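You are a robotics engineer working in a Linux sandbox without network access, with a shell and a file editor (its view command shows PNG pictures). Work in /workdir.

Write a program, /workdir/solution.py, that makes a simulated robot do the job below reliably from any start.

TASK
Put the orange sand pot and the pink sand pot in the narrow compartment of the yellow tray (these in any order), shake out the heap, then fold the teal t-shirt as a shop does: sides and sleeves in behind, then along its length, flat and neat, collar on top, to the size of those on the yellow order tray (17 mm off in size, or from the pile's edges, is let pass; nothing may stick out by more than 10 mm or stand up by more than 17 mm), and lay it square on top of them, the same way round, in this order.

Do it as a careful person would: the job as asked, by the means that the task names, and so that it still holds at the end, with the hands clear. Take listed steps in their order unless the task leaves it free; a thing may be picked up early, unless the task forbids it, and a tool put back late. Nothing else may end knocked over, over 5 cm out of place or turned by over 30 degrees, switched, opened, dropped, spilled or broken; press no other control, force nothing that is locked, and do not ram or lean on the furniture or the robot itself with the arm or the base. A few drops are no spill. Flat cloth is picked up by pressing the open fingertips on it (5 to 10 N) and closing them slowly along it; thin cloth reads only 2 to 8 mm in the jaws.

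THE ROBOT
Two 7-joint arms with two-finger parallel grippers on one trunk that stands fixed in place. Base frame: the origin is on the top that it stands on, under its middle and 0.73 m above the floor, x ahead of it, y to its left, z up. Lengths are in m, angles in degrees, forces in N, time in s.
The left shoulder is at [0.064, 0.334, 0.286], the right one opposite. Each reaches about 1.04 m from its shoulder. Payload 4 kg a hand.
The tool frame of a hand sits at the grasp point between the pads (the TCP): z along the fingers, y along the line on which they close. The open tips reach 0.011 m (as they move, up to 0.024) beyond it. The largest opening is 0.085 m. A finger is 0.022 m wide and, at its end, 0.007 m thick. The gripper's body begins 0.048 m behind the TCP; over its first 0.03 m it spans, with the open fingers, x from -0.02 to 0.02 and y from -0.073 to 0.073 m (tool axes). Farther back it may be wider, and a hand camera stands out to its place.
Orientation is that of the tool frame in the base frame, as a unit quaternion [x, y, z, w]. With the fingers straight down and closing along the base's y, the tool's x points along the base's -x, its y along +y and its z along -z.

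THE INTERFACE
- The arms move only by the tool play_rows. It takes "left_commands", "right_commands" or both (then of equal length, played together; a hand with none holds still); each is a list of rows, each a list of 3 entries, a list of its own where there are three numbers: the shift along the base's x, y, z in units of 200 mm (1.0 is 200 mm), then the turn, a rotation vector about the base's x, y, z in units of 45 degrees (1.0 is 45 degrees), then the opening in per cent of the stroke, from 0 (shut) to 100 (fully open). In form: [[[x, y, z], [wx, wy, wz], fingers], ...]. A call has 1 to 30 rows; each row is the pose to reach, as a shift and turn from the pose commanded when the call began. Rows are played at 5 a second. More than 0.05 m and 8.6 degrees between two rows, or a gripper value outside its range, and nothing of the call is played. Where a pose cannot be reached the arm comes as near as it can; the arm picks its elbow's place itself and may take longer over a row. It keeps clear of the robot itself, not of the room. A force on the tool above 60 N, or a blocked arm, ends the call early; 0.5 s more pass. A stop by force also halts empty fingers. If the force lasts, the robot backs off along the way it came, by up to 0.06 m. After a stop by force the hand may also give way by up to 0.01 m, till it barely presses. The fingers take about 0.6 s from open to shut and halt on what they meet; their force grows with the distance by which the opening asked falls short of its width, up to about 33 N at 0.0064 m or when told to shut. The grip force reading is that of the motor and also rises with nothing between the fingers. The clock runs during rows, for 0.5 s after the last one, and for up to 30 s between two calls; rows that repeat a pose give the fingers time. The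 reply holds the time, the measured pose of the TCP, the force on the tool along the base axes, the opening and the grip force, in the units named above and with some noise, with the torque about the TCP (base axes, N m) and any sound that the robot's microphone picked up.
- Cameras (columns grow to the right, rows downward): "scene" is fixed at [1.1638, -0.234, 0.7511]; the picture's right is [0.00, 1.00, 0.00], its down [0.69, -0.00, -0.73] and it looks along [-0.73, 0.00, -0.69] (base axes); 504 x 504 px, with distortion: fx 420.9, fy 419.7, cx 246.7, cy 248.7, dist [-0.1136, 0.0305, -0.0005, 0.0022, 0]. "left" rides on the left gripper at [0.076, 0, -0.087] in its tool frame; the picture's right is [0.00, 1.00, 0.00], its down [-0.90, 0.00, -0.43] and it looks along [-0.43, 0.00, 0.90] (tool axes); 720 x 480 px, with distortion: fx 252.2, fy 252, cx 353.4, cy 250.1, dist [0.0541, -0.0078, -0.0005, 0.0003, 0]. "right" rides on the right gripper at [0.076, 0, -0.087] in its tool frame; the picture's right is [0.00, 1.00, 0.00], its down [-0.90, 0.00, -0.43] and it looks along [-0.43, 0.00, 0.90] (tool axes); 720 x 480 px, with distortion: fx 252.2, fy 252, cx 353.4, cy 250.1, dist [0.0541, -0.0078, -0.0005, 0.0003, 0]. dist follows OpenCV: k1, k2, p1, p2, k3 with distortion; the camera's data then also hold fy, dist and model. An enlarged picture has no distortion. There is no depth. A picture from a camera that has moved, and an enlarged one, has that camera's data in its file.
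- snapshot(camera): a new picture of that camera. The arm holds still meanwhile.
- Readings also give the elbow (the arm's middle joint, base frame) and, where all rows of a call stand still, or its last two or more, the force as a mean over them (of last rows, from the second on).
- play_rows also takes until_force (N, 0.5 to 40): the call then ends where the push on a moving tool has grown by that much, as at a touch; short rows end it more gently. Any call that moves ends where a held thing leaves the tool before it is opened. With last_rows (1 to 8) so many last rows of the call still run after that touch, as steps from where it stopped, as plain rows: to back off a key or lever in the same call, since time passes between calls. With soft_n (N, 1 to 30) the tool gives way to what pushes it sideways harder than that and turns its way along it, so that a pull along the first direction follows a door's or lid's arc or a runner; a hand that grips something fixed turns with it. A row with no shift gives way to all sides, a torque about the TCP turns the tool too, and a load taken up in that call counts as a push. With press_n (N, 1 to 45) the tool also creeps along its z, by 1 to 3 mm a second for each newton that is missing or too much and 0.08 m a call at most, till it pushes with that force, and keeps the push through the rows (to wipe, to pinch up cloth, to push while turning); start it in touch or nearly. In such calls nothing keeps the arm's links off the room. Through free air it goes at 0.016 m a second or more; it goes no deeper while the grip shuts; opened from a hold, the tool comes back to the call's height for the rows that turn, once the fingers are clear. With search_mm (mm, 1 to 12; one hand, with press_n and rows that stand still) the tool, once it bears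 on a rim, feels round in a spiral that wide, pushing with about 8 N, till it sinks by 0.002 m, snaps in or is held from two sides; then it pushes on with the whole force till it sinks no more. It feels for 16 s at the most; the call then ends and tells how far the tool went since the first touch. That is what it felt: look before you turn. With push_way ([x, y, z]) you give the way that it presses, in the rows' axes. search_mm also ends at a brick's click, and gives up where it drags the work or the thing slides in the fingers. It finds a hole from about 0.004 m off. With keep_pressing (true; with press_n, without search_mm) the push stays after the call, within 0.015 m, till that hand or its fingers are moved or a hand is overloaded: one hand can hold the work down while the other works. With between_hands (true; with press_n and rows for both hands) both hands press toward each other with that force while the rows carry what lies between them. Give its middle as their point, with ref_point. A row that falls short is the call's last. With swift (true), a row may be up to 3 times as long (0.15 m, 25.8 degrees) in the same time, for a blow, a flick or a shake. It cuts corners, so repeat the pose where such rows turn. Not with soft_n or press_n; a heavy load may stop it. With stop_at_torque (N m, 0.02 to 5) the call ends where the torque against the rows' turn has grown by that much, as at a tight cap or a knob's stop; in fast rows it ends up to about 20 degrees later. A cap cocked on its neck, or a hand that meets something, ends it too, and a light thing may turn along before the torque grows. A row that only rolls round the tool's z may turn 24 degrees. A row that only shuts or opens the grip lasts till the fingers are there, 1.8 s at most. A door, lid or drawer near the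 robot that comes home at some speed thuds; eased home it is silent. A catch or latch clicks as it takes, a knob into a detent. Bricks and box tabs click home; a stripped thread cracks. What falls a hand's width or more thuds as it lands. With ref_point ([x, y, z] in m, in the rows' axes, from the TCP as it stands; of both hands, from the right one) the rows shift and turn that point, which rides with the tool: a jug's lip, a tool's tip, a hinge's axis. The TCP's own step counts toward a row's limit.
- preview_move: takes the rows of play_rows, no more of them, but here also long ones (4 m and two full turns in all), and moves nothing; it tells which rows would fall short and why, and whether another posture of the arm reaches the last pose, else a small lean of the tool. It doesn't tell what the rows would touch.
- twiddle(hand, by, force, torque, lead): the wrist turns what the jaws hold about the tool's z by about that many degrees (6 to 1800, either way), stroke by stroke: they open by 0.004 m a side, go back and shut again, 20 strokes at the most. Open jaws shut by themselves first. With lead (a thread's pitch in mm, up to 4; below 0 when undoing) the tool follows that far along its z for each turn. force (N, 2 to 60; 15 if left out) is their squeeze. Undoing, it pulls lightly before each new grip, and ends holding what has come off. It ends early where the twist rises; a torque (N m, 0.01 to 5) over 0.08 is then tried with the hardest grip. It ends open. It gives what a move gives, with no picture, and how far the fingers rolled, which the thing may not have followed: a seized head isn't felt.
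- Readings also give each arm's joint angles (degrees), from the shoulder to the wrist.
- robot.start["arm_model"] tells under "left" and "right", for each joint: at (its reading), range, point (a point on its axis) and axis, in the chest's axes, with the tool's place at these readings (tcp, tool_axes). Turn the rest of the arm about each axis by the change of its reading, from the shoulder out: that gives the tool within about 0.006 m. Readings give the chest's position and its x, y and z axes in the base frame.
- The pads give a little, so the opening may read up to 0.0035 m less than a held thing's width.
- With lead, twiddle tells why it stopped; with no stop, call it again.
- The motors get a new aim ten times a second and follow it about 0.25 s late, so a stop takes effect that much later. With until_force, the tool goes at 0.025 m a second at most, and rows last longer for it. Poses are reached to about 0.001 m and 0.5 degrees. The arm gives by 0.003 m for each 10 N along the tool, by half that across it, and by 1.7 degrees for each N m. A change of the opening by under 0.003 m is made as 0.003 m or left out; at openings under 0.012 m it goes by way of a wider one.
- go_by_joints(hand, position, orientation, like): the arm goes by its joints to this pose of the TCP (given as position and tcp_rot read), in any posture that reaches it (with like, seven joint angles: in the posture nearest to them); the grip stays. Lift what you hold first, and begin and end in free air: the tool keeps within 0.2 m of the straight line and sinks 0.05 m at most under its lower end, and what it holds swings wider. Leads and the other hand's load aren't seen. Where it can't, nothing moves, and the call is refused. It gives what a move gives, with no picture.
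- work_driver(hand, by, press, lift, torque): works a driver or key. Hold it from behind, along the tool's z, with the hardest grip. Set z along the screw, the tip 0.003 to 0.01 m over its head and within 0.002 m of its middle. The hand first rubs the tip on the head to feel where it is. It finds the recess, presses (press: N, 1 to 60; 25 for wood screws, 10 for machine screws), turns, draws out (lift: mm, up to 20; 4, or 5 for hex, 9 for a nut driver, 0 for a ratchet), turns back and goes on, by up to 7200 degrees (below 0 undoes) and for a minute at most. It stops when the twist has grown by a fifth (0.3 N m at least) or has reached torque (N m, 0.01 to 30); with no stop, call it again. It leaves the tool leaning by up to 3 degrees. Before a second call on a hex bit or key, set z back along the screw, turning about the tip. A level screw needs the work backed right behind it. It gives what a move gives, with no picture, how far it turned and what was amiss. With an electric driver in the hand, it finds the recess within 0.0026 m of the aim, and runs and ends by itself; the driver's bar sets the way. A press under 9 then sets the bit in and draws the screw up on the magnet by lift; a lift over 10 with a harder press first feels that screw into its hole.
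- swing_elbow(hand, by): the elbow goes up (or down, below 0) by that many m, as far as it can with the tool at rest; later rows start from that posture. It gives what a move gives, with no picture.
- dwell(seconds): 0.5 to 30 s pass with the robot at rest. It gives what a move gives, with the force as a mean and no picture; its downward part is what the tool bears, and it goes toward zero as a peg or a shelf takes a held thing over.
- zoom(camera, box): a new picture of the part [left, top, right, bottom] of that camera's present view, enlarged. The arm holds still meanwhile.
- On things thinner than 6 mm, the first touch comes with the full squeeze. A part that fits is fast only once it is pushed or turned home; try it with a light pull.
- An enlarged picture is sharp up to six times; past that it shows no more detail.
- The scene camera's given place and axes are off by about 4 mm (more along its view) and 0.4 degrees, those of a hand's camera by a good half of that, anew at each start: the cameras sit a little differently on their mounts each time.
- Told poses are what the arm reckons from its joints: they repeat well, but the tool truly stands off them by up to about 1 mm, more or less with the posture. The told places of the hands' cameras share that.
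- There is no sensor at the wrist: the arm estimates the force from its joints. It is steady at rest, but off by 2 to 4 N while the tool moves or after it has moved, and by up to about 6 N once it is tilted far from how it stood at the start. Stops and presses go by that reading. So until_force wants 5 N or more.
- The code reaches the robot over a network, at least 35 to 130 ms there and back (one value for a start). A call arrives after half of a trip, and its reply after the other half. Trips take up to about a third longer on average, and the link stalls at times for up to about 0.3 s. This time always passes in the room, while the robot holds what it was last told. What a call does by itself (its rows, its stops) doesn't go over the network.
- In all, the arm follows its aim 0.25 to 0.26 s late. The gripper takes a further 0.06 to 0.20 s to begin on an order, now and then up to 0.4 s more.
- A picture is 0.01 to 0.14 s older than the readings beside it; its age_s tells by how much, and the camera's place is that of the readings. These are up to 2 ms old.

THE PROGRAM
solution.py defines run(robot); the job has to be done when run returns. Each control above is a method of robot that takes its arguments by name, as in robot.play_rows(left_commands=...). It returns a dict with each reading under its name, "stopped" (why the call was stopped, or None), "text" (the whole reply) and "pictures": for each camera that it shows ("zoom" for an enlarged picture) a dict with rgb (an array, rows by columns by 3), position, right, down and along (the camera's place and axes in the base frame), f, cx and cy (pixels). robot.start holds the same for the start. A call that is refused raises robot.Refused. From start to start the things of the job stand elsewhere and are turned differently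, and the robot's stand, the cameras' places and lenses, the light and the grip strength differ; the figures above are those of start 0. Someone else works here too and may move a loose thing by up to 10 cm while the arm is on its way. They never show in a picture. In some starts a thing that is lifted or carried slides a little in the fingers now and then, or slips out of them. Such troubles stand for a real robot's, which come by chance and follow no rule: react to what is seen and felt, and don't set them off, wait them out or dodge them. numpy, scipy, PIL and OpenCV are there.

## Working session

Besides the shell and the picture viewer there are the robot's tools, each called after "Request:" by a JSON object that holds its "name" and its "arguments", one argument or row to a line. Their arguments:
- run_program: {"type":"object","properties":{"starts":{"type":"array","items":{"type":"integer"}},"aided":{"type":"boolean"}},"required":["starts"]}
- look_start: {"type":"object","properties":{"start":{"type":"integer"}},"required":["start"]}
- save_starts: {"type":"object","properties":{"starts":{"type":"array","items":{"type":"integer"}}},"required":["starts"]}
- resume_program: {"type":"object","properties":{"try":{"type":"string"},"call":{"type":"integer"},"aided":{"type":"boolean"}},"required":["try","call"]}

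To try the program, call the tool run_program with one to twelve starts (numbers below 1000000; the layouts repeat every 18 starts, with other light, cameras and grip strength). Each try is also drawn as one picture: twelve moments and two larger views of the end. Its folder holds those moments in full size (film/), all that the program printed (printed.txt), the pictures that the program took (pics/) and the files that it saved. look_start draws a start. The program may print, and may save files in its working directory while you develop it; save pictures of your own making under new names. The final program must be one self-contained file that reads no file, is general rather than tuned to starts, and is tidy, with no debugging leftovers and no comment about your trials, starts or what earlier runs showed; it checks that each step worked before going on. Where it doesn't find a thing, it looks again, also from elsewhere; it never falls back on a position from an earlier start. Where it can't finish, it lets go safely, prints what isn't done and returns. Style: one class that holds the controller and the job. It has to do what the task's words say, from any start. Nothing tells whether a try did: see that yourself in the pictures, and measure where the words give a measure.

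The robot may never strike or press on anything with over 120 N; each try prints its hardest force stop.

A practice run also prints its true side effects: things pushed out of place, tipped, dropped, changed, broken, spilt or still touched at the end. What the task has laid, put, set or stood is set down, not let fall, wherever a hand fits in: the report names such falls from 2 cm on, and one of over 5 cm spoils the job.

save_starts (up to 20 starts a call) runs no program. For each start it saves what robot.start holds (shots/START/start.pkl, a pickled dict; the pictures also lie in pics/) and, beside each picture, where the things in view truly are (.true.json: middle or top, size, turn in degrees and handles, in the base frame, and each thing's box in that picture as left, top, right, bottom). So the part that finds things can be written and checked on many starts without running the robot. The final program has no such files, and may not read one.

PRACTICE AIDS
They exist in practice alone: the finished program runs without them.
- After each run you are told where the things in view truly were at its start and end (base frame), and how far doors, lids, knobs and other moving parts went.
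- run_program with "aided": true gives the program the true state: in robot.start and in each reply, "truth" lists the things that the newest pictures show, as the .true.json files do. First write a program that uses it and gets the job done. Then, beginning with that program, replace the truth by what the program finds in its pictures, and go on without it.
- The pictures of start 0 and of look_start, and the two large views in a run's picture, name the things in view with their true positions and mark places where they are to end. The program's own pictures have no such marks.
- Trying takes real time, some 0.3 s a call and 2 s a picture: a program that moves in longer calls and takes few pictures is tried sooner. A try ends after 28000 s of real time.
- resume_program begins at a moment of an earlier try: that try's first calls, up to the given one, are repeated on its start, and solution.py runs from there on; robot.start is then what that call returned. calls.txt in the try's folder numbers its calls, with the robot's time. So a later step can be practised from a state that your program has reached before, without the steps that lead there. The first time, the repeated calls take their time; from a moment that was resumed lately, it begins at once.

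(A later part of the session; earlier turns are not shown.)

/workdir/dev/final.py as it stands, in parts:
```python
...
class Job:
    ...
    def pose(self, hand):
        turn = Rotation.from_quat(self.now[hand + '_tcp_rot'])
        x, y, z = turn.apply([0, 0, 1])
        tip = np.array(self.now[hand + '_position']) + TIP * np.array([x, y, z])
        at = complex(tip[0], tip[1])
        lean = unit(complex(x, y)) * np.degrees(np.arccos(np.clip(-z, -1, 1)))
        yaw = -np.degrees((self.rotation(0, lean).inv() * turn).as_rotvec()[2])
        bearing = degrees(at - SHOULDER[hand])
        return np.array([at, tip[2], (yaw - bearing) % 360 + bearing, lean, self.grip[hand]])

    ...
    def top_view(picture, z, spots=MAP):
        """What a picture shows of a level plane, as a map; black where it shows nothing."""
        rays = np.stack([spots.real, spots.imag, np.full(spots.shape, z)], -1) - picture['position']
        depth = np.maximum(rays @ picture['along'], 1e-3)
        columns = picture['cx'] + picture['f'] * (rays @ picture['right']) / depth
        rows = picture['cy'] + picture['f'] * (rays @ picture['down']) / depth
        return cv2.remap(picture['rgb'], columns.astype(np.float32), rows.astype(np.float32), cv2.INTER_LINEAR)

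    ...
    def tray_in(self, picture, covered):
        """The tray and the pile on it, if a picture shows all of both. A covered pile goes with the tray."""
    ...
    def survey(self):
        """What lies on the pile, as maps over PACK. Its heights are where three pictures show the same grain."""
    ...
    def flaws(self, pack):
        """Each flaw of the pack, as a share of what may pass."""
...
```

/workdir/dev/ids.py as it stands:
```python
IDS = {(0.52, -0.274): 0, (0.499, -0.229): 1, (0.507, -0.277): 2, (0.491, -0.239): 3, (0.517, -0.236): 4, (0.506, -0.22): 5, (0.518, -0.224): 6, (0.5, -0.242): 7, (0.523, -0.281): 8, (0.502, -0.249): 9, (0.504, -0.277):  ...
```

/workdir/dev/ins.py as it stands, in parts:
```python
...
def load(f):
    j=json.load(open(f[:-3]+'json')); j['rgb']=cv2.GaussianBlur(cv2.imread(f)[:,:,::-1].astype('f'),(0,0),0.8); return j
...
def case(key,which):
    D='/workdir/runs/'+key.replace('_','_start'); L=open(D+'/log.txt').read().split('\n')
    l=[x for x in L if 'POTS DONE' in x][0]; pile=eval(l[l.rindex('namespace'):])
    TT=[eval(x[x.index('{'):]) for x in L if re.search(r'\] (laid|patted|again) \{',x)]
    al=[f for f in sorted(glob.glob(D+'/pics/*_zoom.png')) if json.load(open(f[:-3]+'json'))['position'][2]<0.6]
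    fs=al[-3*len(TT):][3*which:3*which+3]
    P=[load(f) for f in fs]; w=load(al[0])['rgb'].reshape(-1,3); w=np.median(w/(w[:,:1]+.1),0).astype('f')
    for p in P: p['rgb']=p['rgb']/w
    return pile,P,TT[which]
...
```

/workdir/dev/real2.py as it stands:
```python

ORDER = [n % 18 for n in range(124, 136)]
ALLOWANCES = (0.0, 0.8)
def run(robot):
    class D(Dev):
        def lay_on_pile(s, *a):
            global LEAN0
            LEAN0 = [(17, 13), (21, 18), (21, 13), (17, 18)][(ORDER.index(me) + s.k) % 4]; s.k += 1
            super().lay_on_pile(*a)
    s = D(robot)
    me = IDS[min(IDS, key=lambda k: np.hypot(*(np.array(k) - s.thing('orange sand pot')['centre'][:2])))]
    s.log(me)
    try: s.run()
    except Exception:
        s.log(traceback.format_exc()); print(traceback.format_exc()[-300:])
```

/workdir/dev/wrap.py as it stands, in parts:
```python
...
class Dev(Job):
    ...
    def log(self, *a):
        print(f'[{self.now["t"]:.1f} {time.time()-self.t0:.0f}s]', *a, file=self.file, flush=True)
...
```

```bash
cd /workdir/dev; cat > in8.py <<'EOF'
from ins import *
import final as J
keys=[f'025_{k}' for k in (100,102,105,107,108,111)]+[f'027_{k}' for k in range(113,123)]
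for key in keys:
    pile,P,T=case(key,2)
    for p in P:
        for k in ('position','right','down','along'): p[k]=np.array(p[k])
    D='/workdir/runs/'+key.replace('_','_start'); f=sorted(glob.glob(D+'/pics/*_zoom.png'))[0]; p0=load(f)
    for k in ('position','right','down','along'): p0[k]=np.array(p0[k])
    j=J.Job.__new__(J.Job); v=j.top_view(p0,0); c=v[v[...,0]>10]; p0['rgb']=p0['rgb']/np.median(c/c[:,:1],axis=0)
    j.tray,j.pile=j.tray_in(p0,False); pr=j.pile.printed; t2,p2=j.tray_in(p0,True)
    j.pile.at,j.pile.collar=pile.at,pile.collar
    j.look=lambda *a:P.pop(0)
    s=j.survey(); F=j.flaws(s)
    print(key,T['top_z'],np.round(pr,3),np.round(t2.size-j.tray.size,3),int((s.cloth>s.teal).sum()),' '.join(f'{v:5.2f}' for v in F.values()))
print(list(F))
EOF
python3 in8.py; cat final.py wrap.py ids.py real2.py > ../solution.py
```

```text
025_100 0.079 (-0.04-0.002j) 0j 6476 -0.00  0.50  0.49  0.77  0.90  0.00  0.47
025_102 0.075 (-0.04-0.002j) 0j 6682 -0.00  0.39  1.13  0.72  0.40  0.11  0.41
025_105 0.078 (-0.04-0.002j) 0j 6241 -0.06  0.36  0.40  0.55  0.46  0.02  0.65
025_107 0.083 (-0.04-0.003j) 0j 6361  0.06  0.45  1.10  0.73  0.60  0.02  0.65
025_108 0.075 (-0.04-0.003j) 0j 6360 -0.18  0.43  0.68  0.87  0.30  0.00  0.71
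025_111 0.102 (-0.041-0.002j) 0j 5444  0.71  0.19  1.31  2.04  0.70  0.62  2.88
027_113 0.076 (-0.039-0.002j) 0j 6677 -0.12  0.34  0.90  0.77  0.40  0.04  0.41
027_114 0.078 (-0.04-0.002j) 0j 6749 -0.29  0.25  0.88  0.59  0.30  0.00  0.65
027_115 0.081 (-0.04-0.002j) 0j 5707 -0.35  0.52  0.85  0.96  0.50  2.36  0.94
027_116 0.076 (-0.041-0.002j) 0j 6606 -0.06  0.42  0.72  0.39  0.30  2.64  0.59
027_117 0.077 (-0.04-0.002j) 0j 6804 -0.18  0.54  0.59  0.72  0.40  0.42  0.53
027_118 0.077 (-0.04-0.002j) 0j 6433 -0.00  0.46  0.94  0.65  0.70  0.00  0.47
027_119 0.078 (-0.04-0.002j) 0j 6128  0.12  0.05  0.73  0.58  0.60  1.60  0.41
027_120 0.075 (-0.04-0.002j) 0j 6739 -0.18  0.20  1.34  1.35  0.50  0.02  0.59
027_121 0.084 (-0.04-0.002j) 0j 6364 -0.06  0.63  1.63  1.37  0.40  0.09  0.88
027_122 0.079 (-0.039-0.002j) 0j 6436  0.18  0.43  1.39  0.96  1.50  0.09  0.53
['is not on the pile', 'is not face up, the same way round', 'is off in size', 'is off the edges of the pile', 'sticks out', 'is creased', 'stands up']
```

Request:
{"name": "run_program", "arguments": {
  "starts": [124,125,126,127,128,129,130,131,132,133,134,135],
  "aided": true
}}

```text
start 124: the program ran to its end; ended at 533 s after 252 calls; force stops 0; side effects: none; picture: runs/028_start124/film.png
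truly, at the start (base frame, m): orange sand pot middle [0.5, -0.282, 0.022], turned 5.0 degrees; narrow compartment of the yellow tray top [0.721, -0.29, 0.004], turned -5.0 degrees; pink sand pot middle [0.505, -0.157, 0.022], turned -7.0 degrees; teal t-shirt middle [0.235, -0.159, 0.032], its own corners (two of the hem, then the upper outer ends) [[0.239, -0.238, 0.001], [0.23, -0.166, 0.001], [0.333, -0.11, 0.001], [0.158, -0.214, 0.001]], the middle of its top edge [0.257, -0.075, 0.005], 20% lying open; folded teal t-shirt middle [0.737, -0.113, 0.035], turned -4.0 degrees; folded teal t-shirt middle [0.735, -0.114, 0.014], turned -5.0 degrees; yellow order tray middle [0.732, -0.155, 0.008], turned -5.0 degrees; batik mat middle [0.692, 0.181, 0.024], its own corners [[0.651, 0.261, 0.001], [0.789, 0.179, 0.003], [0.74, 0.238, 0.024], [0.624, 0.122, 0.001]], 22% lying open
truly, at the end (base frame, m): orange sand pot middle [0.761, -0.294, 0.026], turned 5.0 degrees; narrow compartment of the yellow tray top [0.721, -0.29, 0.004], turned -5.0 degrees; pink sand pot middle [0.671, -0.288, 0.026], turned -7.0 degrees; teal t-shirt middle [0.385, 0.019, 0.009], its own corners (two of the hem, then the upper outer ends) [[0.318, -0.201, 0.002], [0.449, -0.203, 0.002], [0.337, 0.123, 0.007], [0.424, 0.119, 0.003]], the middle of its top edge [0.39, 0.212, 0.002], 53% lying open; batik mat middle [0.692, 0.18, 0.023], its own corners [[0.651, 0.261, 0.001], [0.789, 0.179, 0.003], [0.74, 0.237, 0.024], [0.628, 0.119, 0.001]], 22% lying open; yellow order tray middle [0.732, -0.155, 0.008], turned -5.0 degrees; folded teal t-shirt middle [0.736, -0.113, 0.035], turned -4.0 degrees
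Not done: folding the t-shirt onto the pile (the sides of the t-shirt are not in to the width of the pile).

start 125: the program ran to its end; ended at 802 s after 358 calls; force stops 0; side effects: none; picture: runs/028_start125/film.png
truly, at the start (base frame, m): orange sand pot middle [0.522, -0.239, 0.022], turned 7.0 degrees; narrow compartment of the yellow tray top [0.739, -0.309, 0.004], turned -6.0 degrees; pink sand pot middle [0.509, -0.163, 0.022], turned 10.0 degrees; teal t-shirt middle [0.253, -0.165, 0.032], its own corners (two of the hem, then the upper outer ends) [[0.249, -0.086, 0.001], [0.258, -0.158, 0.001], [0.155, -0.214, 0.001], [0.33, -0.11, 0.001]], the middle of its top edge [0.231, -0.249, 0.005], 20% lying open; batik mat middle [0.692, 0.181, 0.024], its own corners [[0.651, 0.261, 0.001], [0.789, 0.179, 0.003], [0.74, 0.238, 0.024], [0.624, 0.122, 0.001]], 22% lying open
truly, at the end (base frame, m): orange sand pot middle [0.783, -0.306, 0.026], turned -9.0 degrees; narrow compartment of the yellow tray top [0.739, -0.309, 0.004], turned -6.0 degrees; pink sand pot middle [0.693, -0.298, 0.026], turned 11.0 degrees; teal t-shirt middle [0.75, -0.134, 0.059], its own corners (two of the hem, then the upper outer ends) [[0.722, -0.042, 0.053], [0.808, -0.03, 0.052], [0.713, -0.077, 0.074], [0.77, -0.099, 0.052]], the middle of its top edge [0.735, -0.033, 0.047], 27% lying open; batik mat middle [0.692, 0.18, 0.023], its own corners [[0.651, 0.261, 0.001], [0.789, 0.179, 0.003], [0.739, 0.236, 0.024], [0.625, 0.121, 0.001]], 22% lying open; yellow order tray middle [0.752, -0.174, 0.008], turned -6.0 degrees
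Done: the sand pots are in the narrow compartment, and the t-shirt lies folded on the pile.

start 126: the program ran to its end; ended at 689 s after 304 calls; force stops 0; side effects: none; picture: runs/028_start126/film.png
truly, at the start (base frame, m): orange sand pot middle [0.52, -0.274, 0.022], turned -11.0 degrees; narrow compartment of the yellow tray top [0.73, -0.289, 0.004], turned -13.0 degrees; pink sand pot middle [0.506, -0.153, 0.022], turned -1.0 degrees; teal t-shirt middle [0.235, -0.159, 0.032], its own corners (two of the hem, then the upper outer ends) [[0.239, -0.238, 0.001], [0.23, -0.166, 0.001], [0.333, -0.11, 0.001], [0.158, -0.214, 0.001]], the middle of its top edge [0.257, -0.075, 0.005], 20% lying open; batik mat middle [0.692, 0.18, 0.024], its own corners [[0.651, 0.261, 0.001], [0.789, 0.179, 0.003], [0.74, 0.238, 0.024], [0.624, 0.122, 0.001]], 22% lying open
truly, at the end (base frame, m): orange sand pot middle [0.771, -0.298, 0.026], turned -11.0 degrees; narrow compartment of the yellow tray top [0.73, -0.289, 0.004], turned -13.0 degrees; pink sand pot middle [0.683, -0.277, 0.026], turned -1.0 degrees; teal t-shirt middle [0.775, -0.13, 0.058], its own corners (two of the hem, then the upper outer ends) [[0.762, -0.034, 0.055], [0.893, -0.069, 0.036], [0.74, -0.071, 0.065], [0.811, -0.104, 0.052]], the middle of its top edge [0.8, -0.025, 0.047], 29% lying open; batik mat middle [0.692, 0.18, 0.023], its own corners [[0.651, 0.261, 0.001], [0.79, 0.179, 0.003], [0.74, 0.236, 0.024], [0.625, 0.121, 0.001]], 22% lying open
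Not done: folding the t-shirt onto the pile (the folded t-shirt is off the edges of the pile; the folded t-shirt is creased).

start 127: the program ran to its end; ended at 973 s after 426 calls; force stops 0; side effects: none; picture: runs/028_start127/film.png
truly, at the start (base frame, m): orange sand pot middle [0.499, -0.229, 0.022], turned -12.0 degrees; narrow compartment of the yellow tray top [0.701, -0.303, 0.004], turned -7.0 degrees; pink sand pot middle [0.51, -0.14, 0.022], turned -14.0 degrees; teal t-shirt middle [0.235, -0.159, 0.032], its own corners (two of the hem, then the upper outer ends) [[0.239, -0.238, 0.001], [0.23, -0.166, 0.001], [0.333, -0.11, 0.001], [0.158, -0.214, 0.001]], the middle of its top edge [0.257, -0.075, 0.005], 20% lying open; folded teal t-shirt middle [0.723, -0.126, 0.035], turned -6.0 degrees
truly, at the end (base frame, m): orange sand pot middle [0.74, -0.309, 0.026], turned -13.0 degrees; narrow compartment of the yellow tray top [0.701, -0.303, 0.004], turned -7.0 degrees; pink sand pot middle [0.65, -0.298, 0.026], turned -14.0 degrees; teal t-shirt middle [0.721, -0.136, 0.058], its own corners (two of the hem, then the upper outer ends) [[0.656, -0.057, 0.051], [0.787, -0.049, 0.054], [0.683, -0.084, 0.066], [0.753, -0.098, 0.05]], the middle of its top edge [0.73, -0.023, 0.047], 29% lying open; batik mat middle [0.692, 0.18, 0.023], its own corners [[0.651, 0.261, 0.001], [0.79, 0.179, 0.003], [0.738, 0.235, 0.023], [0.624, 0.121, 0.001]], 22% lying open; yellow order tray middle [0.717, -0.168, 0.008], turned -7.0 degrees; folded teal t-shirt middle [0.723, -0.126, 0.035], turned -6.0 degrees; folded teal t-shirt middle [0.721, -0.128, 0.014], turned -7.0 degrees
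Done: the sand pots are in the narrow compartment, and the t-shirt lies folded on the pile.

start 128: the program ran to its end; ended at 375 s after 181 calls; force stops 0; side effects: none; picture: runs/028_start128/film.png
truly, at the start (base frame, m): orange sand pot middle [0.507, -0.277, 0.022], turned -36.0 degrees; narrow compartment of the yellow tray top [0.732, -0.273, 0.004], turned -7.0 degrees; pink sand pot middle [0.52, -0.151, 0.022], turned -4.0 degrees; teal t-shirt middle [0.253, -0.165, 0.032], its own corners (two of the hem, then the upper outer ends) [[0.249, -0.086, 0.001], [0.258, -0.158, 0.001], [0.155, -0.214, 0.001], [0.33, -0.11, 0.001]], the middle of its top edge [0.231, -0.249, 0.005], 20% lying open; folded teal t-shirt middle [0.755, -0.096, 0.035], turned -7.0 degrees; folded teal t-shirt middle [0.753, -0.098, 0.014], turned -8.0 degrees; yellow order tray middle [0.749, -0.138, 0.008], turned -7.0 degrees; batik mat middle [0.692, 0.181, 0.024], its own corners [[0.651, 0.261, 0.001], [0.789, 0.179, 0.003], [0.74, 0.238, 0.024], [0.624, 0.122, 0.001]], 22% lying open
truly, at the end (base frame, m): orange sand pot middle [0.777, -0.277, 0.026], turned -36.0 degrees; narrow compartment of the yellow tray top [0.732, -0.273, 0.004], turned -7.0 degrees; pink sand pot middle [0.686, -0.268, 0.026], turned -3.0 degrees; teal t-shirt middle [0.754, -0.109, 0.057], its own corners (two of the hem, then the upper outer ends) [[0.736, -0.015, 0.052], [0.836, -0.022, 0.05], [0.721, -0.073, 0.066], [0.761, -0.063, 0.062]], the middle of its top edge [0.76, 0.0, 0.047], 28% lying open; batik mat middle [0.692, 0.18, 0.023], its own corners [[0.651, 0.261, 0.001], [0.79, 0.179, 0.003], [0.739, 0.235, 0.024], [0.625, 0.121, 0.001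]], 22% lying open
Not done: folding the t-shirt onto the pile (the cloth slipped or caught on the way).

start 129: the program ran to its end; ended at 618 s after 283 calls; force stops 0; side effects: none; picture: runs/028_start129/film.png
truly, at the start (base frame, m): orange sand pot middle [0.491, -0.239, 0.022], turned -24.0 degrees; narrow compartment of the yellow tray top [0.712, -0.307, 0.004], turned -4.0 degrees; pink sand pot middle [0.506, -0.142, 0.022], turned 4.0 degrees; teal t-shirt middle [0.253, -0.165, 0.032], its own corners (two of the hem, then the upper outer ends) [[0.249, -0.086, 0.001], [0.258, -0.158, 0.001], [0.155, -0.214, 0.001], [0.33, -0.11, 0.001]], the middle of its top edge [0.231, -0.249, 0.005], 20% lying open; folded teal t-shirt middle [0.726, -0.13, 0.035], turned -4.0 degrees
truly, at the end (base frame, m): orange sand pot middle [0.761, -0.311, 0.026], turned -17.0 degrees; narrow compartment of the yellow tray top [0.712, -0.307, 0.004], turned -4.0 degrees; pink sand pot middle [0.671, -0.303, 0.026], turned 5.0 degrees; teal t-shirt middle [0.734, -0.142, 0.058], its own corners (two of the hem, then the upper outer ends) [[0.728, -0.05, 0.051], [0.814, -0.08, 0.056], [0.731, -0.072, 0.059], [0.768, -0.09, 0.052]], the middle of its top edge [0.759, -0.026, 0.047], 29% lying open; batik mat middle [0.692, 0.18, 0.023], its own corners [[0.651, 0.261, 0.001], [0.79, 0.179, 0.003], [0.739, 0.234, 0.025], [0.625, 0.121, 0.001]], 22% lying open; yellow order tray middle [0.722, -0.172, 0.008], turned -4.0 degrees; folded teal t-shirt middle [0.726, -0.129, 0.035], turned -4.0 degrees; folded teal t-shirt middle [0.724, -0.131, 0.014], turned -5.0 degrees
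Not done: folding the t-shirt onto the pile (the folded t-shirt is off in size; the folded t-shirt is off the edges of the pile; the folded t-shirt stands up).

start 130: the program ran to its end; ended at 622 s after 284 calls; force stops 0; side effects: none; picture: runs/028_start130/film.png
truly, at the start (base frame, m): orange sand pot middle [0.517, -0.236, 0.022], turned 35.0 degrees; narrow compartment of the yellow tray top [0.741, -0.287, 0.004], turned 3.0 degrees; pink sand pot middle [0.516, -0.164, 0.022], turned -3.0 degrees; teal t-shirt middle [0.235, -0.159, 0.032], its own corners (two of the hem, then the upper outer ends) [[0.239, -0.238, 0.001], [0.23, -0.166, 0.001], [0.333, -0.11, 0.001], [0.158, -0.214, 0.001]], the middle of its top edge [0.257, -0.075, 0.005], 20% lying open; folded teal t-shirt middle [0.732, -0.109, 0.035], turned 4.0 degrees
truly, at the end (base frame, m): orange sand pot middle [0.783, -0.279, 0.026], turned 36.0 degrees; narrow compartment of the yellow tray top [0.741, -0.287, 0.004], turned 3.0 degrees; pink sand pot middle [0.693, -0.285, 0.026], turned -3.0 degrees; teal t-shirt middle [0.731, -0.123, 0.058], its own corners (two of the hem, then the upper outer ends) [[0.642, -0.05, 0.051], [0.808, -0.045, 0.056], [0.681, -0.073, 0.066], [0.771, -0.088, 0.059]], the middle of its top edge [0.71, -0.012, 0.047], 29% lying open; batik mat middle [0.692, 0.18, 0.023], its own corners [[0.651, 0.261, 0.001], [0.79, 0.179, 0.003], [0.74, 0.237, 0.023], [0.625, 0.121, 0.001]], 22% lying open; yellow order tray middle [0.733, -0.152, 0.008], turned 3.0 degrees; folded teal t-shirt middle [0.732, -0.109, 0.035], turned 3.0 degrees
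Not done: folding the t-shirt onto the pile (the folded t-shirt is off in size; the folded t-shirt sticks out).

start 131: the program ran to its end; ended at 1434 s after 623 calls; force stops 0; side effects: none; picture: runs/028_start131/film.png
truly, at the start (base frame, m): orange sand pot middle [0.506, -0.22, 0.022], turned -5.0 degrees; narrow compartment of the yellow tray top [0.727, -0.294, 0.004], turned -5.0 degrees; pink sand pot middle [0.517, -0.121, 0.022], turned -5.0 degrees; teal t-shirt middle [0.235, -0.159, 0.032], its own corners (two of the hem, then the upper outer ends) [[0.239, -0.238, 0.001], [0.23, -0.166, 0.001], [0.333, -0.11, 0.001], [0.158, -0.214, 0.001]], the middle of its top edge [0.257, -0.075, 0.005], 20% lying open; folded teal t-shirt middle [0.743, -0.117, 0.035], turned -5.0 degrees; folded teal t-shirt middle [0.742, -0.119, 0.014], turned -5.0 degrees; yellow order tray middle [0.739, -0.159, 0.008], turned -5.0 degrees; batik mat middle [0.692, 0.18, 0.024], its own corners [[0.651, 0.261, 0.001], [0.789, 0.179, 0.003], [0.74, 0.238, 0.024], [0.624, 0.122, 0.001]], 22% lying open
truly, at the end (base frame, m): orange sand pot middle [0.778, -0.302, 0.026], turned -4.0 degrees; narrow compartment of the yellow tray top [0.727, -0.294, 0.004], turned -5.0 degrees; pink sand pot middle [0.687, -0.294, 0.026], turned -5.0 degrees; teal t-shirt middle [0.751, -0.125, 0.058], its own corners (two of the hem, then the upper outer ends) [[0.702, -0.039, 0.057], [0.841, -0.049, 0.049], [0.76, -0.058, 0.058], [0.758, -0.07, 0.052]], the middle of its top edge [0.756, -0.009, 0.048], 30% lying open; batik mat middle [0.693, 0.18, 0.023], its own corners [[0.651, 0.261, 0.001], [0.79, 0.179, 0.003], [0.74, 0.236, 0.024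], [0.627, 0.119, 0.001]], 22% lying open; yellow order tray middle [0.739, -0.159, 0.008], turned -5.0 degrees
Not done: folding the t-shirt onto the pile (the folded t-shirt is off in size; the folded t-shirt is off the edges of the pile; the folded t-shirt sticks out; the folded t-shirt stands up).

start 132: the program ran to its end; ended at 1144 s after 502 calls; force stops 0; side effects: none; picture: runs/028_start132/film.png
truly, at the start (base frame, m): orange sand pot middle [0.518, -0.224, 0.022], turned -27.0 degrees; narrow compartment of the yellow tray top [0.772, -0.28, 0.004], turned 0.0 degrees; pink sand pot middle [0.519, -0.147, 0.022], turned 0.0 degrees; teal t-shirt middle [0.235, -0.159, 0.032], its own corners (two of the hem, then the upper outer ends) [[0.239, -0.238, 0.001], [0.23, -0.166, 0.001], [0.333, -0.11, 0.001], [0.158, -0.214, 0.001]], the middle of its top edge [0.257, -0.075, 0.005], 20% lying open
truly, at the end (base frame, m): orange sand pot middle [0.817, -0.278, 0.026], turned -27.0 degrees; narrow compartment of the yellow tray top [0.772, -0.28, 0.004], turned 0.0 degrees; pink sand pot middle [0.725, -0.277, 0.026], turned 0.0 degrees; teal t-shirt middle [0.776, -0.117, 0.058], its own corners (two of the hem, then the upper outer ends) [[0.726, -0.017, 0.055], [0.828, -0.02, 0.057], [0.734, -0.073, 0.068], [0.825, -0.078, 0.057]], the middle of its top edge [0.783, -0.008, 0.048], 27% lying open; batik mat middle [0.692, 0.18, 0.023], its own corners [[0.651, 0.261, 0.001], [0.79, 0.179, 0.003], [0.74, 0.237, 0.024], [0.627, 0.12, 0.001]], 22% lying open
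Done: the sand pots are in the narrow compartment, and the t-shirt lies folded on the pile.

start 133: the program ran to its end; ended at 505 s after 232 calls; force stops 0; side effects: none; picture: runs/028_start133/film.png
truly, at the start (base frame, m): orange sand pot middle [0.5, -0.242, 0.022], turned 15.0 degrees; narrow compartment of the yellow tray top [0.692, -0.302, 0.004], turned 2.0 degrees; pink sand pot middle [0.51, -0.123, 0.022], turned 4.0 degrees; teal t-shirt middle [0.253, -0.165, 0.032], its own corners (two of the hem, then the upper outer ends) [[0.249, -0.086, 0.001], [0.258, -0.158, 0.001], [0.155, -0.214, 0.001], [0.33, -0.11, 0.001]], the middle of its top edge [0.231, -0.249, 0.005], 20% lying open; folded teal t-shirt middle [0.685, -0.124, 0.035], turned 3.0 degrees; batik mat middle [0.692, 0.181, 0.024], its own corners [[0.651, 0.261, 0.001], [0.789, 0.179, 0.003], [0.74, 0.238, 0.024], [0.624, 0.122, 0.001]], 22% lying open
truly, at the end (base frame, m): orange sand pot middle [0.738, -0.301, 0.026], turned 14.0 degrees; narrow compartment of the yellow tray top [0.692, -0.302, 0.004], turned 2.0 degrees; pink sand pot middle [0.649, -0.305, 0.026], turned 4.0 degrees; teal t-shirt middle [0.696, -0.141, 0.059], its own corners (two of the hem, then the upper outer ends) [[0.663, -0.071, 0.048], [0.785, -0.062, 0.041], [0.674, -0.064, 0.052], [0.709, -0.093, 0.05]], the middle of its top edge [0.687, -0.021, 0.047], 30% lying open; batik mat middle [0.692, 0.18, 0.023], its own corners [[0.651, 0.261, 0.001], [0.79, 0.179, 0.003], [0.739, 0.236, 0.024], [0.626, 0.121, 0.001]], 22% lying open; yellow order tray middle [0.686, -0.167, 0.008], turned 2.0 degrees; folded teal t-shirt middle [0.685, -0.124, 0.035], turned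 3.0 degrees; folded teal t-shirt middle [0.684, -0.126, 0.014], turned 2.0 degrees
Not done: folding the t-shirt onto the pile (the folded t-shirt is off in size; the folded t-shirt is off the edges of the pile).

start 134: the program ran to its end; ended at 1079 s after 457 calls; force stops 0; side effects: none; picture: runs/028_start134/film.png
truly, at the start (base frame, m): orange sand pot middle [0.523, -0.281, 0.022], turned 10.0 degrees; narrow compartment of the yellow tray top [0.753, -0.312, 0.004], turned 3.0 degrees; pink sand pot middle [0.523, -0.173, 0.022], turned 0.0 degrees; teal t-shirt middle [0.253, -0.165, 0.032], its own corners (two of the hem, then the upper outer ends) [[0.249, -0.086, 0.001], [0.258, -0.158, 0.001], [0.155, -0.214, 0.001], [0.33, -0.11, 0.001]], the middle of its top edge [0.231, -0.249, 0.005], 20% lying open
truly, at the end (base frame, m): orange sand pot middle [0.798, -0.303, 0.026], turned 13.0 degrees; narrow compartment of the yellow tray top [0.753, -0.312, 0.004], turned 3.0 degrees; pink sand pot middle [0.708, -0.307, 0.026], turned 0.0 degrees; teal t-shirt middle [0.747, -0.145, 0.059], its own corners (two of the hem, then the upper outer ends) [[0.675, -0.064, 0.054], [0.787, -0.072, 0.05], [0.735, -0.074, 0.056], [0.768, -0.113, 0.062]], the middle of its top edge [0.735, -0.036, 0.047], 28% lying open; batik mat middle [0.692, 0.18, 0.023], its own corners [[0.651, 0.261, 0.001], [0.79, 0.179, 0.003], [0.739, 0.235, 0.024], [0.625, 0.121, 0.001]], 22% lying open; yellow order tray middle [0.745, -0.176, 0.008], turned 3.0 degrees; folded teal t-shirt middle [0.744, -0.133, 0.035], turned 3.0 degrees
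Not done: folding the t-shirt onto the pile (the folded t-shirt is off in size; the folded t-shirt is off the edges of the pile).

start 135: the program ran to its end; ended at 882 s after 395 calls; force stops 0; side effects: none; picture: runs/028_start135/film.png
truly, at the start (base frame, m): orange sand pot middle [0.502, -0.249, 0.022], turned -30.0 degrees; narrow compartment of the yellow tray top [0.688, -0.276, 0.004], turned -8.0 degrees; pink sand pot middle [0.516, -0.137, 0.022], turned 5.0 degrees; teal t-shirt middle [0.253, -0.165, 0.032], its own corners (two of the hem, then the upper outer ends) [[0.249, -0.086, 0.001], [0.258, -0.158, 0.001], [0.155, -0.214, 0.001], [0.33, -0.11, 0.001]], the middle of its top edge [0.231, -0.249, 0.005], 20% lying open; folded teal t-shirt middle [0.715, -0.1, 0.035], turned -8.0 degrees
truly, at the end (base frame, m): orange sand pot middle [0.738, -0.282, 0.026], turned -30.0 degrees; narrow compartment of the yellow tray top [0.688, -0.276, 0.004], turned -8.0 degrees; pink sand pot middle [0.648, -0.269, 0.026], turned 4.0 degrees; teal t-shirt middle [0.719, -0.112, 0.057], its own corners (two of the hem, then the upper outer ends) [[0.67, 0.001, 0.05], [0.822, -0.049, 0.048], [0.705, -0.033, 0.058], [0.735, -0.08, 0.05]], the middle of its top edge [0.715, -0.004, 0.047], 29% lying open; batik mat middle [0.692, 0.18, 0.023], its own corners [[0.651, 0.261, 0.001], [0.79, 0.179, 0.003], [0.739, 0.235, 0.024], [0.626, 0.12, 0.001]], 22% lying open; yellow order tray middle [0.708, -0.142, 0.008], turned -8.0 degrees; folded teal t-shirt middle [0.715, -0.1, 0.035], turned -8.0 degrees; folded teal t-shirt middle [0.713, -0.101, 0.014], turned -9.0 degrees
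Done: the sand pots are in the narrow compartment, and the t-shirt lies folded on the pile.
```

```bash
cd /workdir/dev; cat > rs.py <<'EOF'
# summary of a run: steps, exceptions, surveys
import sys,re,glob,numpy as np
inf=np.inf
def parse(D):
    L=open(D+'/log.txt').read().split('\n'); out=[]; t=None; seq=''
    for l in L:
        if '] truth' in l: t=eval(l[l.index('{'):l.rindex('}')+1])
        for a,b in (('>> take_ends','E'),('>> take_sleeves','S'),('>> hang_and_lay hem','h'),('>> hang_and_lay shoulders','s'),('>> take_back','B'),('>> fold_sides','F'),('>> lay_on_pile','L'),('>> let_go','!')):
            if a in l: seq+=b
        if '<< EXC' in l: out.append(('exc',l))
        if '] strip (' in l:
            m=re.search(r'strip \((.*?)\) (\S+) len (\S+) widths (.*)',l); top=complex(m[1]); d=np.exp(1j*np.radians(float(m[2])))
            q=np.array([-((complex(*p[:2])-top)/d).imag for p in t['own_corners']+[t['neck']]]) if t else np.zeros(5)
            out.append(('strip',dict(L=float(m[3]),W=eval(m[4]),q=q,top=t and t['top_z'])))
        if '] survey' in l: out.append(('survey',eval(l[l.index('{'):]))); seq+='.'
    return seq,out,L[-2].split(']')[0]
if __name__=='__main__':
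  for D in sorted(glob.glob(f'/workdir/runs/{sys.argv[1]}_start*'),key=lambda d:int(d.split('start')[1])):
    seq,out,end=parse(D); print(D[14:],seq,end)
    last=None
    for i,(k,v) in enumerate(out):
        if k=='exc': print('   ',v[:150])
        if k=='strip': st=v
        if k=='survey' and (i+1==len(out) or out[i+1][0]!='survey'):
            T=v['truth']; at,c=v['pile']; W=st['W']
            q=np.array([((complex(*p[:2])-at)/c).imag for p in T['own_corners']+[T['neck']]]) if T else np.zeros(5)
            print(f"    p{v['n']:02d}",v['lean'],f"W {W[1]*1e3:.0f} {W[6]*1e3:.0f} {W[-1]*1e3:.0f} stop {st['top']} neck {st['q'][4]*1e3:3.0f}->{q[4]*1e3:3.0f} hem",np.round(st['q'][:2]*1e3).astype(int),np.round(q[:2]*1e3).astype(int),T.get('top_z'),' '.join(f'{x:5.2f}' for x in v['flaws'].values()),'OK' if max(v['flaws'].values())<=0.8 else 'ok' if max(v['flaws'].values())<=1 else '')
EOF
python3 rs.py 028
```

```text
028_start124 EhsFL..B.EhsF!! [533.0 2454s
    p09 (17, 13) W 180 186 180 stop 0.03 neck -11->  7 hem [ 61 -60] [ 40 -71] 0.08 -0.00  0.37  0.98  0.55  0.56  1.64  0.76 
028_start125 EhsShshsFL.B.EEhsShsFL. [801.5 3533s
    p11 (21, 18) W 174 178 170 stop 0.025 neck  -1-> 14 hem [ 51 -53] [ 32 -66] 0.079 -0.00  0.26  0.67  0.84  0.90  0.02  0.59 ok
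    p22 (21, 13) W 172 176 166 stop 0.024 neck  -2-> 30 hem [ 52 -44] [ 42 -43] 0.08  0.06  0.26  0.72  0.64  0.70  0.00  0.65 OK
028_start126 EhshshsFL.B.EhsFL.! [689.3 3272s
    p10 (21, 13) W 174 180 190 stop 0.029 neck  12-> 14 hem [  66 -102] [  55 -113] 0.084  0.12  0.49  1.31  1.45  1.00  0.33  0.53 
    p18 (17, 18) W 176 178 196 stop 0.025 neck  -8->-10 hem [ 48 -64] [  25 -110] 0.08  0.12  0.17  0.67  1.10  0.50  1.80  0.65 
028_start127 EhshsFL..B.EEhsSEEEhshsFL.. [972.6 4217s
    p10 (17, 18) W 188 190 190 stop 0.027 neck -13->  4 hem [ 41 -57] [ 58 -68] 0.078  0.18  0.62  0.76  0.77  0.60  0.02  0.65 OK
    p28 (17, 13) W 178 184 194 stop 0.028 neck  -7-> -1 hem [ 56 -59] [ 68 -61] 0.079 -0.00  0.41  0.37  0.30  0.30  0.00  0.59 OK
028_start128 EhsFL...B.!! [375.0 1602s
    p10 (17, 13) W 180 182 174 stop 0.028 neck   2-> 12 hem [ 68 -46] [ 30 -70] 0.08 -0.24  0.37  0.64  0.55  0.80  0.00  1.00 ok
    [367.7 1596s] << EXC take_back Slipped('the cloth slipped or caught on the way')
028_start129 EhsFL...B.hsSEhsFL.! [617.6 2952s
    p10 (21, 18) W 174 182 184 stop 0.026 neck   4->  2 hem [ 65 -70] [ 71 -89] 0.074 -0.24  0.30  0.51  0.81  0.50  0.02  0.71 ok
    p17 (21, 13) W 182 182 190 stop 0.026 neck  -7->-21 hem [ 24 -62] [  8 -80] 0.08 -0.29  0.10  1.13  1.42  0.70  0.07  1.00 
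028_start130 EhsFL.B.EhsFL.! [621.9 2934s
    p08 (21, 13) W 174 176 160 stop 0.023 neck  -7-> -3 hem [ 56 -40] [ 16 -62] 0.078  0.18  0.30  0.68  0.67  0.80  0.00  0.53 OK
    p16 (17, 18) W 176 174 180 stop 0.031 neck  -9-> 14 hem [ 65 -58] [ 84 -82] 0.076  0.18  0.26  0.99  0.63  0.80  0.00  0.35 ok
028_start131 EhsFL.B.EEEhsSEEhsSEEEEhsSEEhsSEhsSEhsShhsFL.! [1434.1 5724s
    p08 (17, 18) W 186 188 180 stop 0.026 neck  -5->  4 hem [ 59 -47] [ 66 -76] 0.082 -0.47  0.06  1.81  1.14  0.66  0.00  1.24 
    p44 (17, 13) W 188 192 186 stop 0.026 neck   1-> -0 hem [ 45 -63] [ 51 -88] 0.078 -0.41  0.44  1.69  1.43  0.80  0.04  1.06 
028_start132 EhsFL.B.EEEEEEEEEEEhsFL. [1143.7 4965s
    p07 (17, 13) W 184 182 190 stop 0.025 neck  11-> -6 hem [ 45 -63] [ 52 -86] 0.08 -0.29  0.26  1.29  1.71  1.10  0.93  0.82 
    p35 (21, 18) W 174 170 168 stop 0.028 neck  -9->-14 hem [ 54 -46] [ 43 -59] 0.077 -0.12  0.08  0.29  0.50  0.20  0.02  0.53 OK
028_start133 EhsF!B.hsSEEhsFL.! [505.2 2408s
    p07 (21, 13) W 174 170 168 stop 0.028 neck  -9->278 hem [ 54 -46] [369 237] 0.029  1.47  0.11  1.35  0.73  0.30  0.02  0.88 
    p15 (21, 18) W 186 184 180 stop 0.026 neck  -4-> -5 hem [ 24 -62] [  21 -101] 0.078 -0.24  0.31  1.24  1.27  0.60  0.02  0.65 
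028_start134 Ehsh!EEhsFL.B.hsSEEEEEEhsFL.! [1079.4 4739s
    [184.9 764s] << EXC hang_and_lay Slipped('the cloth slipped or caught on the way')
    p14 (21, 13) W 172 174 168 stop 0.025 neck   1-> 11 hem [ 63 -53] [ 62 -91] 0.078 -0.00  0.20  0.59  0.56  0.70  0.44  0.35 OK
    p31 (17, 18) W 178 176 172 stop 0.036 neck  -8->  3 hem [ 57 -31] [ 65 -47] 0.078 -0.06  0.07  1.13  0.86  0.60  0.00  0.47 
028_start135 EhsFL.B.EhsSEEhsShhshsFL.. [882.2 3971s
    p08 (17, 18) W 176 180 172 stop 0.025 neck  -7-> -2 hem [ 58 -42] [ 46 -47] 0.08 -0.18  0.12  1.24  0.80  0.50  0.22  0.71 
    p25 (17, 13) W 174 180 182 stop 0.024 neck   7-> 17 hem [ 56 -38] [ 62 -95] 0.077 -0.12  0.26  0.51  0.73  0.30  0.27  0.59 OK
```

```bash
cd /workdir/dev; cat > pm.py <<'EOF'
# montage of final surveys of each attempt
import sys,glob,cv2,numpy as np
from rs import parse
ims=[]
for D in sorted(glob.glob(f'/workdir/runs/{sys.argv[1]}_start*'),key=lambda d:int(d.split('start')[1])):
    seq,out,end=parse(D)
    for i,(k,v) in enumerate(out):
        if k=='survey' and (i+1==len(out) or out[i+1][0]!='survey') and v['flaws']['is not on the pile']<1:
            im=cv2.imread(f"{D}/p{v['n']:02d}.png")[:,:300].copy(); im=np.clip(im*200./np.percentile(im[...,2],85),0,255).astype('B')
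            cv2.putText(im,f"{D[-3:]} {v['lean']}",(3,264),0,.5,(255,255,255),1); ims.append(im)
n=6
while len(ims)%n: ims.append(ims[0]*0)
cv2.imwrite('/tmp/m.png',np.vstack([np.hstack(ims[i:i+n]) for i in range(0,len(ims),n)]))
EOF
python3 pm.py 028; grep -n "take_back" -A14 /workdir/runs/028_start128/log.txt | cut -c1-210 | tail -22; grep -n "EXC" -B8 /workdir/runs/028_start134/log.txt | cut -c1-330
```

```text
226-[344.1 1498s] truth {'own_corners': [[0.735, -0.019, 0.055], [0.835, -0.024, 0.05], [0.72, -0.078, 0.067], [0.76, -0.066, 0.062]], 'neck': [0.755, -0.007, 0.047], 'lies_open': 0.28, 'top_z': 0.08} 0.057
227-[345.1 1498s]      move l (0.400,0.340,0.1998) yaw 11 lean (0,0) gap 0.0384 F [0.0, 0.7, -0.9] q [-6, 10, -4, 112, 1, 58, 170] el [0.13, 0.34, 0.7]
228-[346.6 1500s]      move r (0.638,-0.036,0.3001) yaw 180 lean (12,0) gap 0.0848 F [-2.6, -1.2, -1.7] q [24, 42, -17, 45, 18, 85, -35] el [0.32, -0.22, 0.6]
229-[346.6 1501s] truth {'own_corners': [[0.735, -0.019, 0.055], [0.835, -0.024, 0.05], [0.72, -0.078, 0.067], [0.76, -0.066, 0.062]], 'neck': [0.755, -0.007, 0.047], 'lies_open': 0.28, 'top_z': 0.08} 0.057
230-[347.6 1502s]      move l (0.400,0.340,0.1998) yaw 11 lean (-0,-0) gap 0.0384 F [0.0, 0.9, -0.9] q [-6, 10, -4, 112, 0, 58, 170] el [0.13, 0.34, 0.7]
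231-[348.8 1503s]      move r (0.689,-0.096,0.3002) yaw 180 lean (12,-0) gap 0.0848 F [-0.8, -0.6, -0.1] q [18, 46, -16, 37, 17, 88, -27] el [0.35, -0.24, 0.58]
232-[348.8 1504s] truth {'own_corners': [[0.735, -0.019, 0.055], [0.835, -0.024, 0.05], [0.72, -0.078, 0.067], [0.76, -0.066, 0.062]], 'neck': [0.755, -0.007, 0.047], 'lies_open': 0.28, 'top_z': 0.08} 0.057
233-[348.8 1505s] survey {'flaws': {'is not on the pile': -0.24, 'is not face up, the same way round': 0.37, 'is off in size': 0.64, 'is off the edges of the pile': 0.55, 'sticks out': 0.8, 'is creased': 0.0, '
234-[348.8 1505s] pinch {'right': (0.71-0.01j)} (0.052,)
235-[355.7 1510s]      move r (0.711,-0.009,0.1621) yaw 173 lean (6,3) gap 0.0343 F [-1.3, -0.9, 0.1] q [26, 61, -1, 28, 0, 84, -33] el [0.4, -0.17, 0.49]
236-[356.9 1514s]      move r (0.710,-0.009,0.0591) yaw 173 lean (3,2) gap 0.0343 F [-0.7, -0.8, -0.8] q [26, 69, 0, 30, 0, 78, -34] el [0.41, -0.16, 0.44]
237-[358.1 1524s]      press r (0.710,-0.010,0.0521) yaw 173 lean (3,2) gap 0.0348 F [-2.7, -2.1, 3.9] q [26, 69, 0, 30, 0, 77, -34] el [0.41, -0.16, 0.44]
--
240:[367.7 1596s] << EXC take_back Slipped('the cloth slipped or caught on the way')
241-[367.7 1596s] >> let_go
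242-[369.7 1597s]      move r (0.418,-0.010,0.4422) yaw 173 lean (2,1) gap 0.034 F [-0.4, 0.5, -0.4] q [41, 24, -2, 47, 1, 107, -49] el [0.19, -0.22, 0.67]
243-[370.8 1598s]      move r (0.415,-0.012,0.5325) yaw 172 lean (10,10) gap 0.034 F [-0.9, 0.0, -2.8] q [40, 18, -2, 39, 0, 108, -50] el [0.16, -0.25, 0.69]
244-[370.8 1598s] << let_go
245-[370.8 1598s] >> let_go
246-[370.8 1598s] << let_go
247-[371.6 1599s]      move l (0.400,0.340,0.2000) yaw 11 lean (-0,0) gap 0.0384 F [-0.9, 1.5, -1.4] q [-5, 10, -4, 112, 1, 58, 169] el [0.13, 0.34, 0.7]
248-[375.0 1602s]      move r (0.400,-0.339,0.2001) yaw 173 lean (0,0) gap 0.034 F [-0.8, 0.1, -1.6] q [9, 10, 13, 112, -3, 58, -2] el [0.13, -0.32, 0.7]
112-[175.1 654s]      move r (0.530,-0.181,0.0049) yaw 221 lean (-0,0) gap 0.0345 F [-1.3, 0.4, -0.4] q [17, 45, 0, 96, 0, 39, 24] el [0.34, -0.25, 0.58]
113-[176.3 665s]      press l (0.552,0.079,0.0010) yaw 131 lean (-0,-0) gap 0.0345 F [-1.9, 1.5, 7.4] q [26, 51, -2, 83, 2, 46, 20] el [0.36, 0.19, 0.55]
114-[176.3 665s]      press r (0.530,-0.181,0.0021) yaw 221 lean (0,0) gap 0.0345 F [-1.5, -1.0, 6.4] q [17, 45, 0, 97, 0, 38, 24] el [0.35, -0.25, 0.58]
115-[181.9 724s]      press l (0.552,0.077,0.0025) yaw 131 lean (-0,-0) gap 0.0052 F [-1.2, -0.3, 5.8] q [26, 51, -2, 83, 2, 47, 20] el [0.36, 0.19, 0.55]
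116-[181.9 724s]      press r (0.531,-0.179,0.0035) yaw 221 lean (0,1) gap 0.0044 F [-0.9, 0.0, 7.8] q [17, 45, -1, 97, 0, 38, 24] el [0.35, -0.25, 0.58]
117-[184.9 764s] !! SHORT stopped in row 12 (left hand): the held thing left the tool; the commanded pose is now the measured one {'left': {'at': np.complex128(0.4+0.141j), 'z': np.complex128(0.46+0j), 'yaw': np.complex128(90+0j), 'lean': np.complex128(0j)}, 'right': {'at': np.complex128(0.4-0.141j), 'z': np.complex128(0.46+0j),
118-[184.9 764s]      move l (0.400,0.143,0.4564) yaw 90 lean (0,-0) gap 0.0 F [-1.1, 0.2, 0.6] q [18, 13, -15, 61, 3, 107, 58] el [0.15, 0.31, 0.7]
119-[184.9 764s]      move r (0.398,-0.143,0.4556) yaw 270 lean (-0,-1) gap 0.0036 F [0.0, -1.0, -0.7] q [18, 13, -16, 60, 4, 108, 58] el [0.15, -0.31, 0.7]
120:[184.9 764s] << EXC hang_and_lay Slipped('the cloth slipped or caught on the way')
```

View /tmp/m.png

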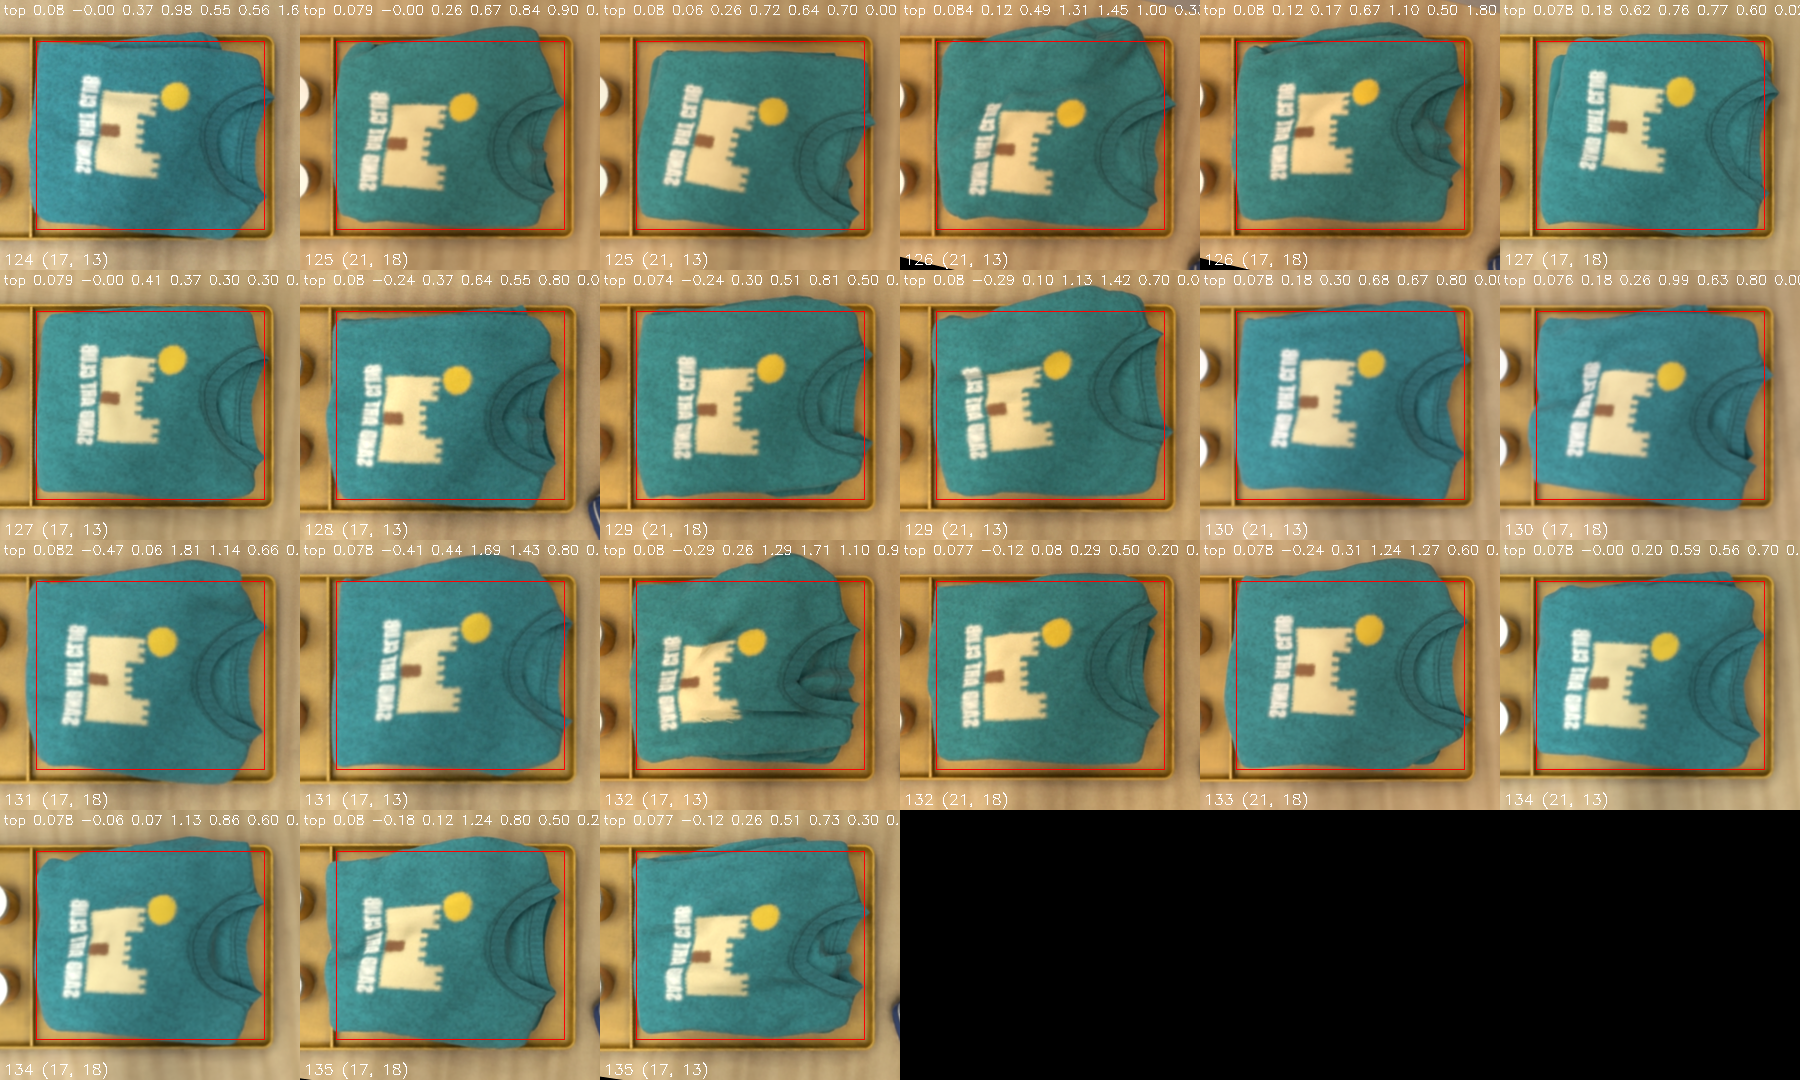

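```bash
cd /workdir/dev; cat > vq.py <<'EOF'
import sys,glob,cv2,numpy as np
ims=[]
for a in sys.argv[2:]:
    k,lo,hi=a.split(':')
    for f in sorted(glob.glob(f'/workdir/runs/{sys.argv[1]}_start{k}/v*.png'),key=lambda f:int(f.split('/v')[-1][:-4])):
        n=int(f.split('/v')[-1][:-4])
        if int(lo)<=n<=int(hi):
            im=cv2.resize(cv2.imread(f),(228,180),interpolation=cv2.INTER_AREA); cv2.putText(im,f'{k}/{n}',(3,175),0,.45,(255,255,255),1); ims.append(im)
n=8
while len(ims)%n: ims.append(ims[0]*0)
cv2.imwrite('/tmp/m.png',np.vstack([np.hstack(ims[i:i+n]) for i in range(0,len(ims),n)]))
EOF
python3 vq.py 028 131:10:43 132:9:30
```

```text
(no output)
```

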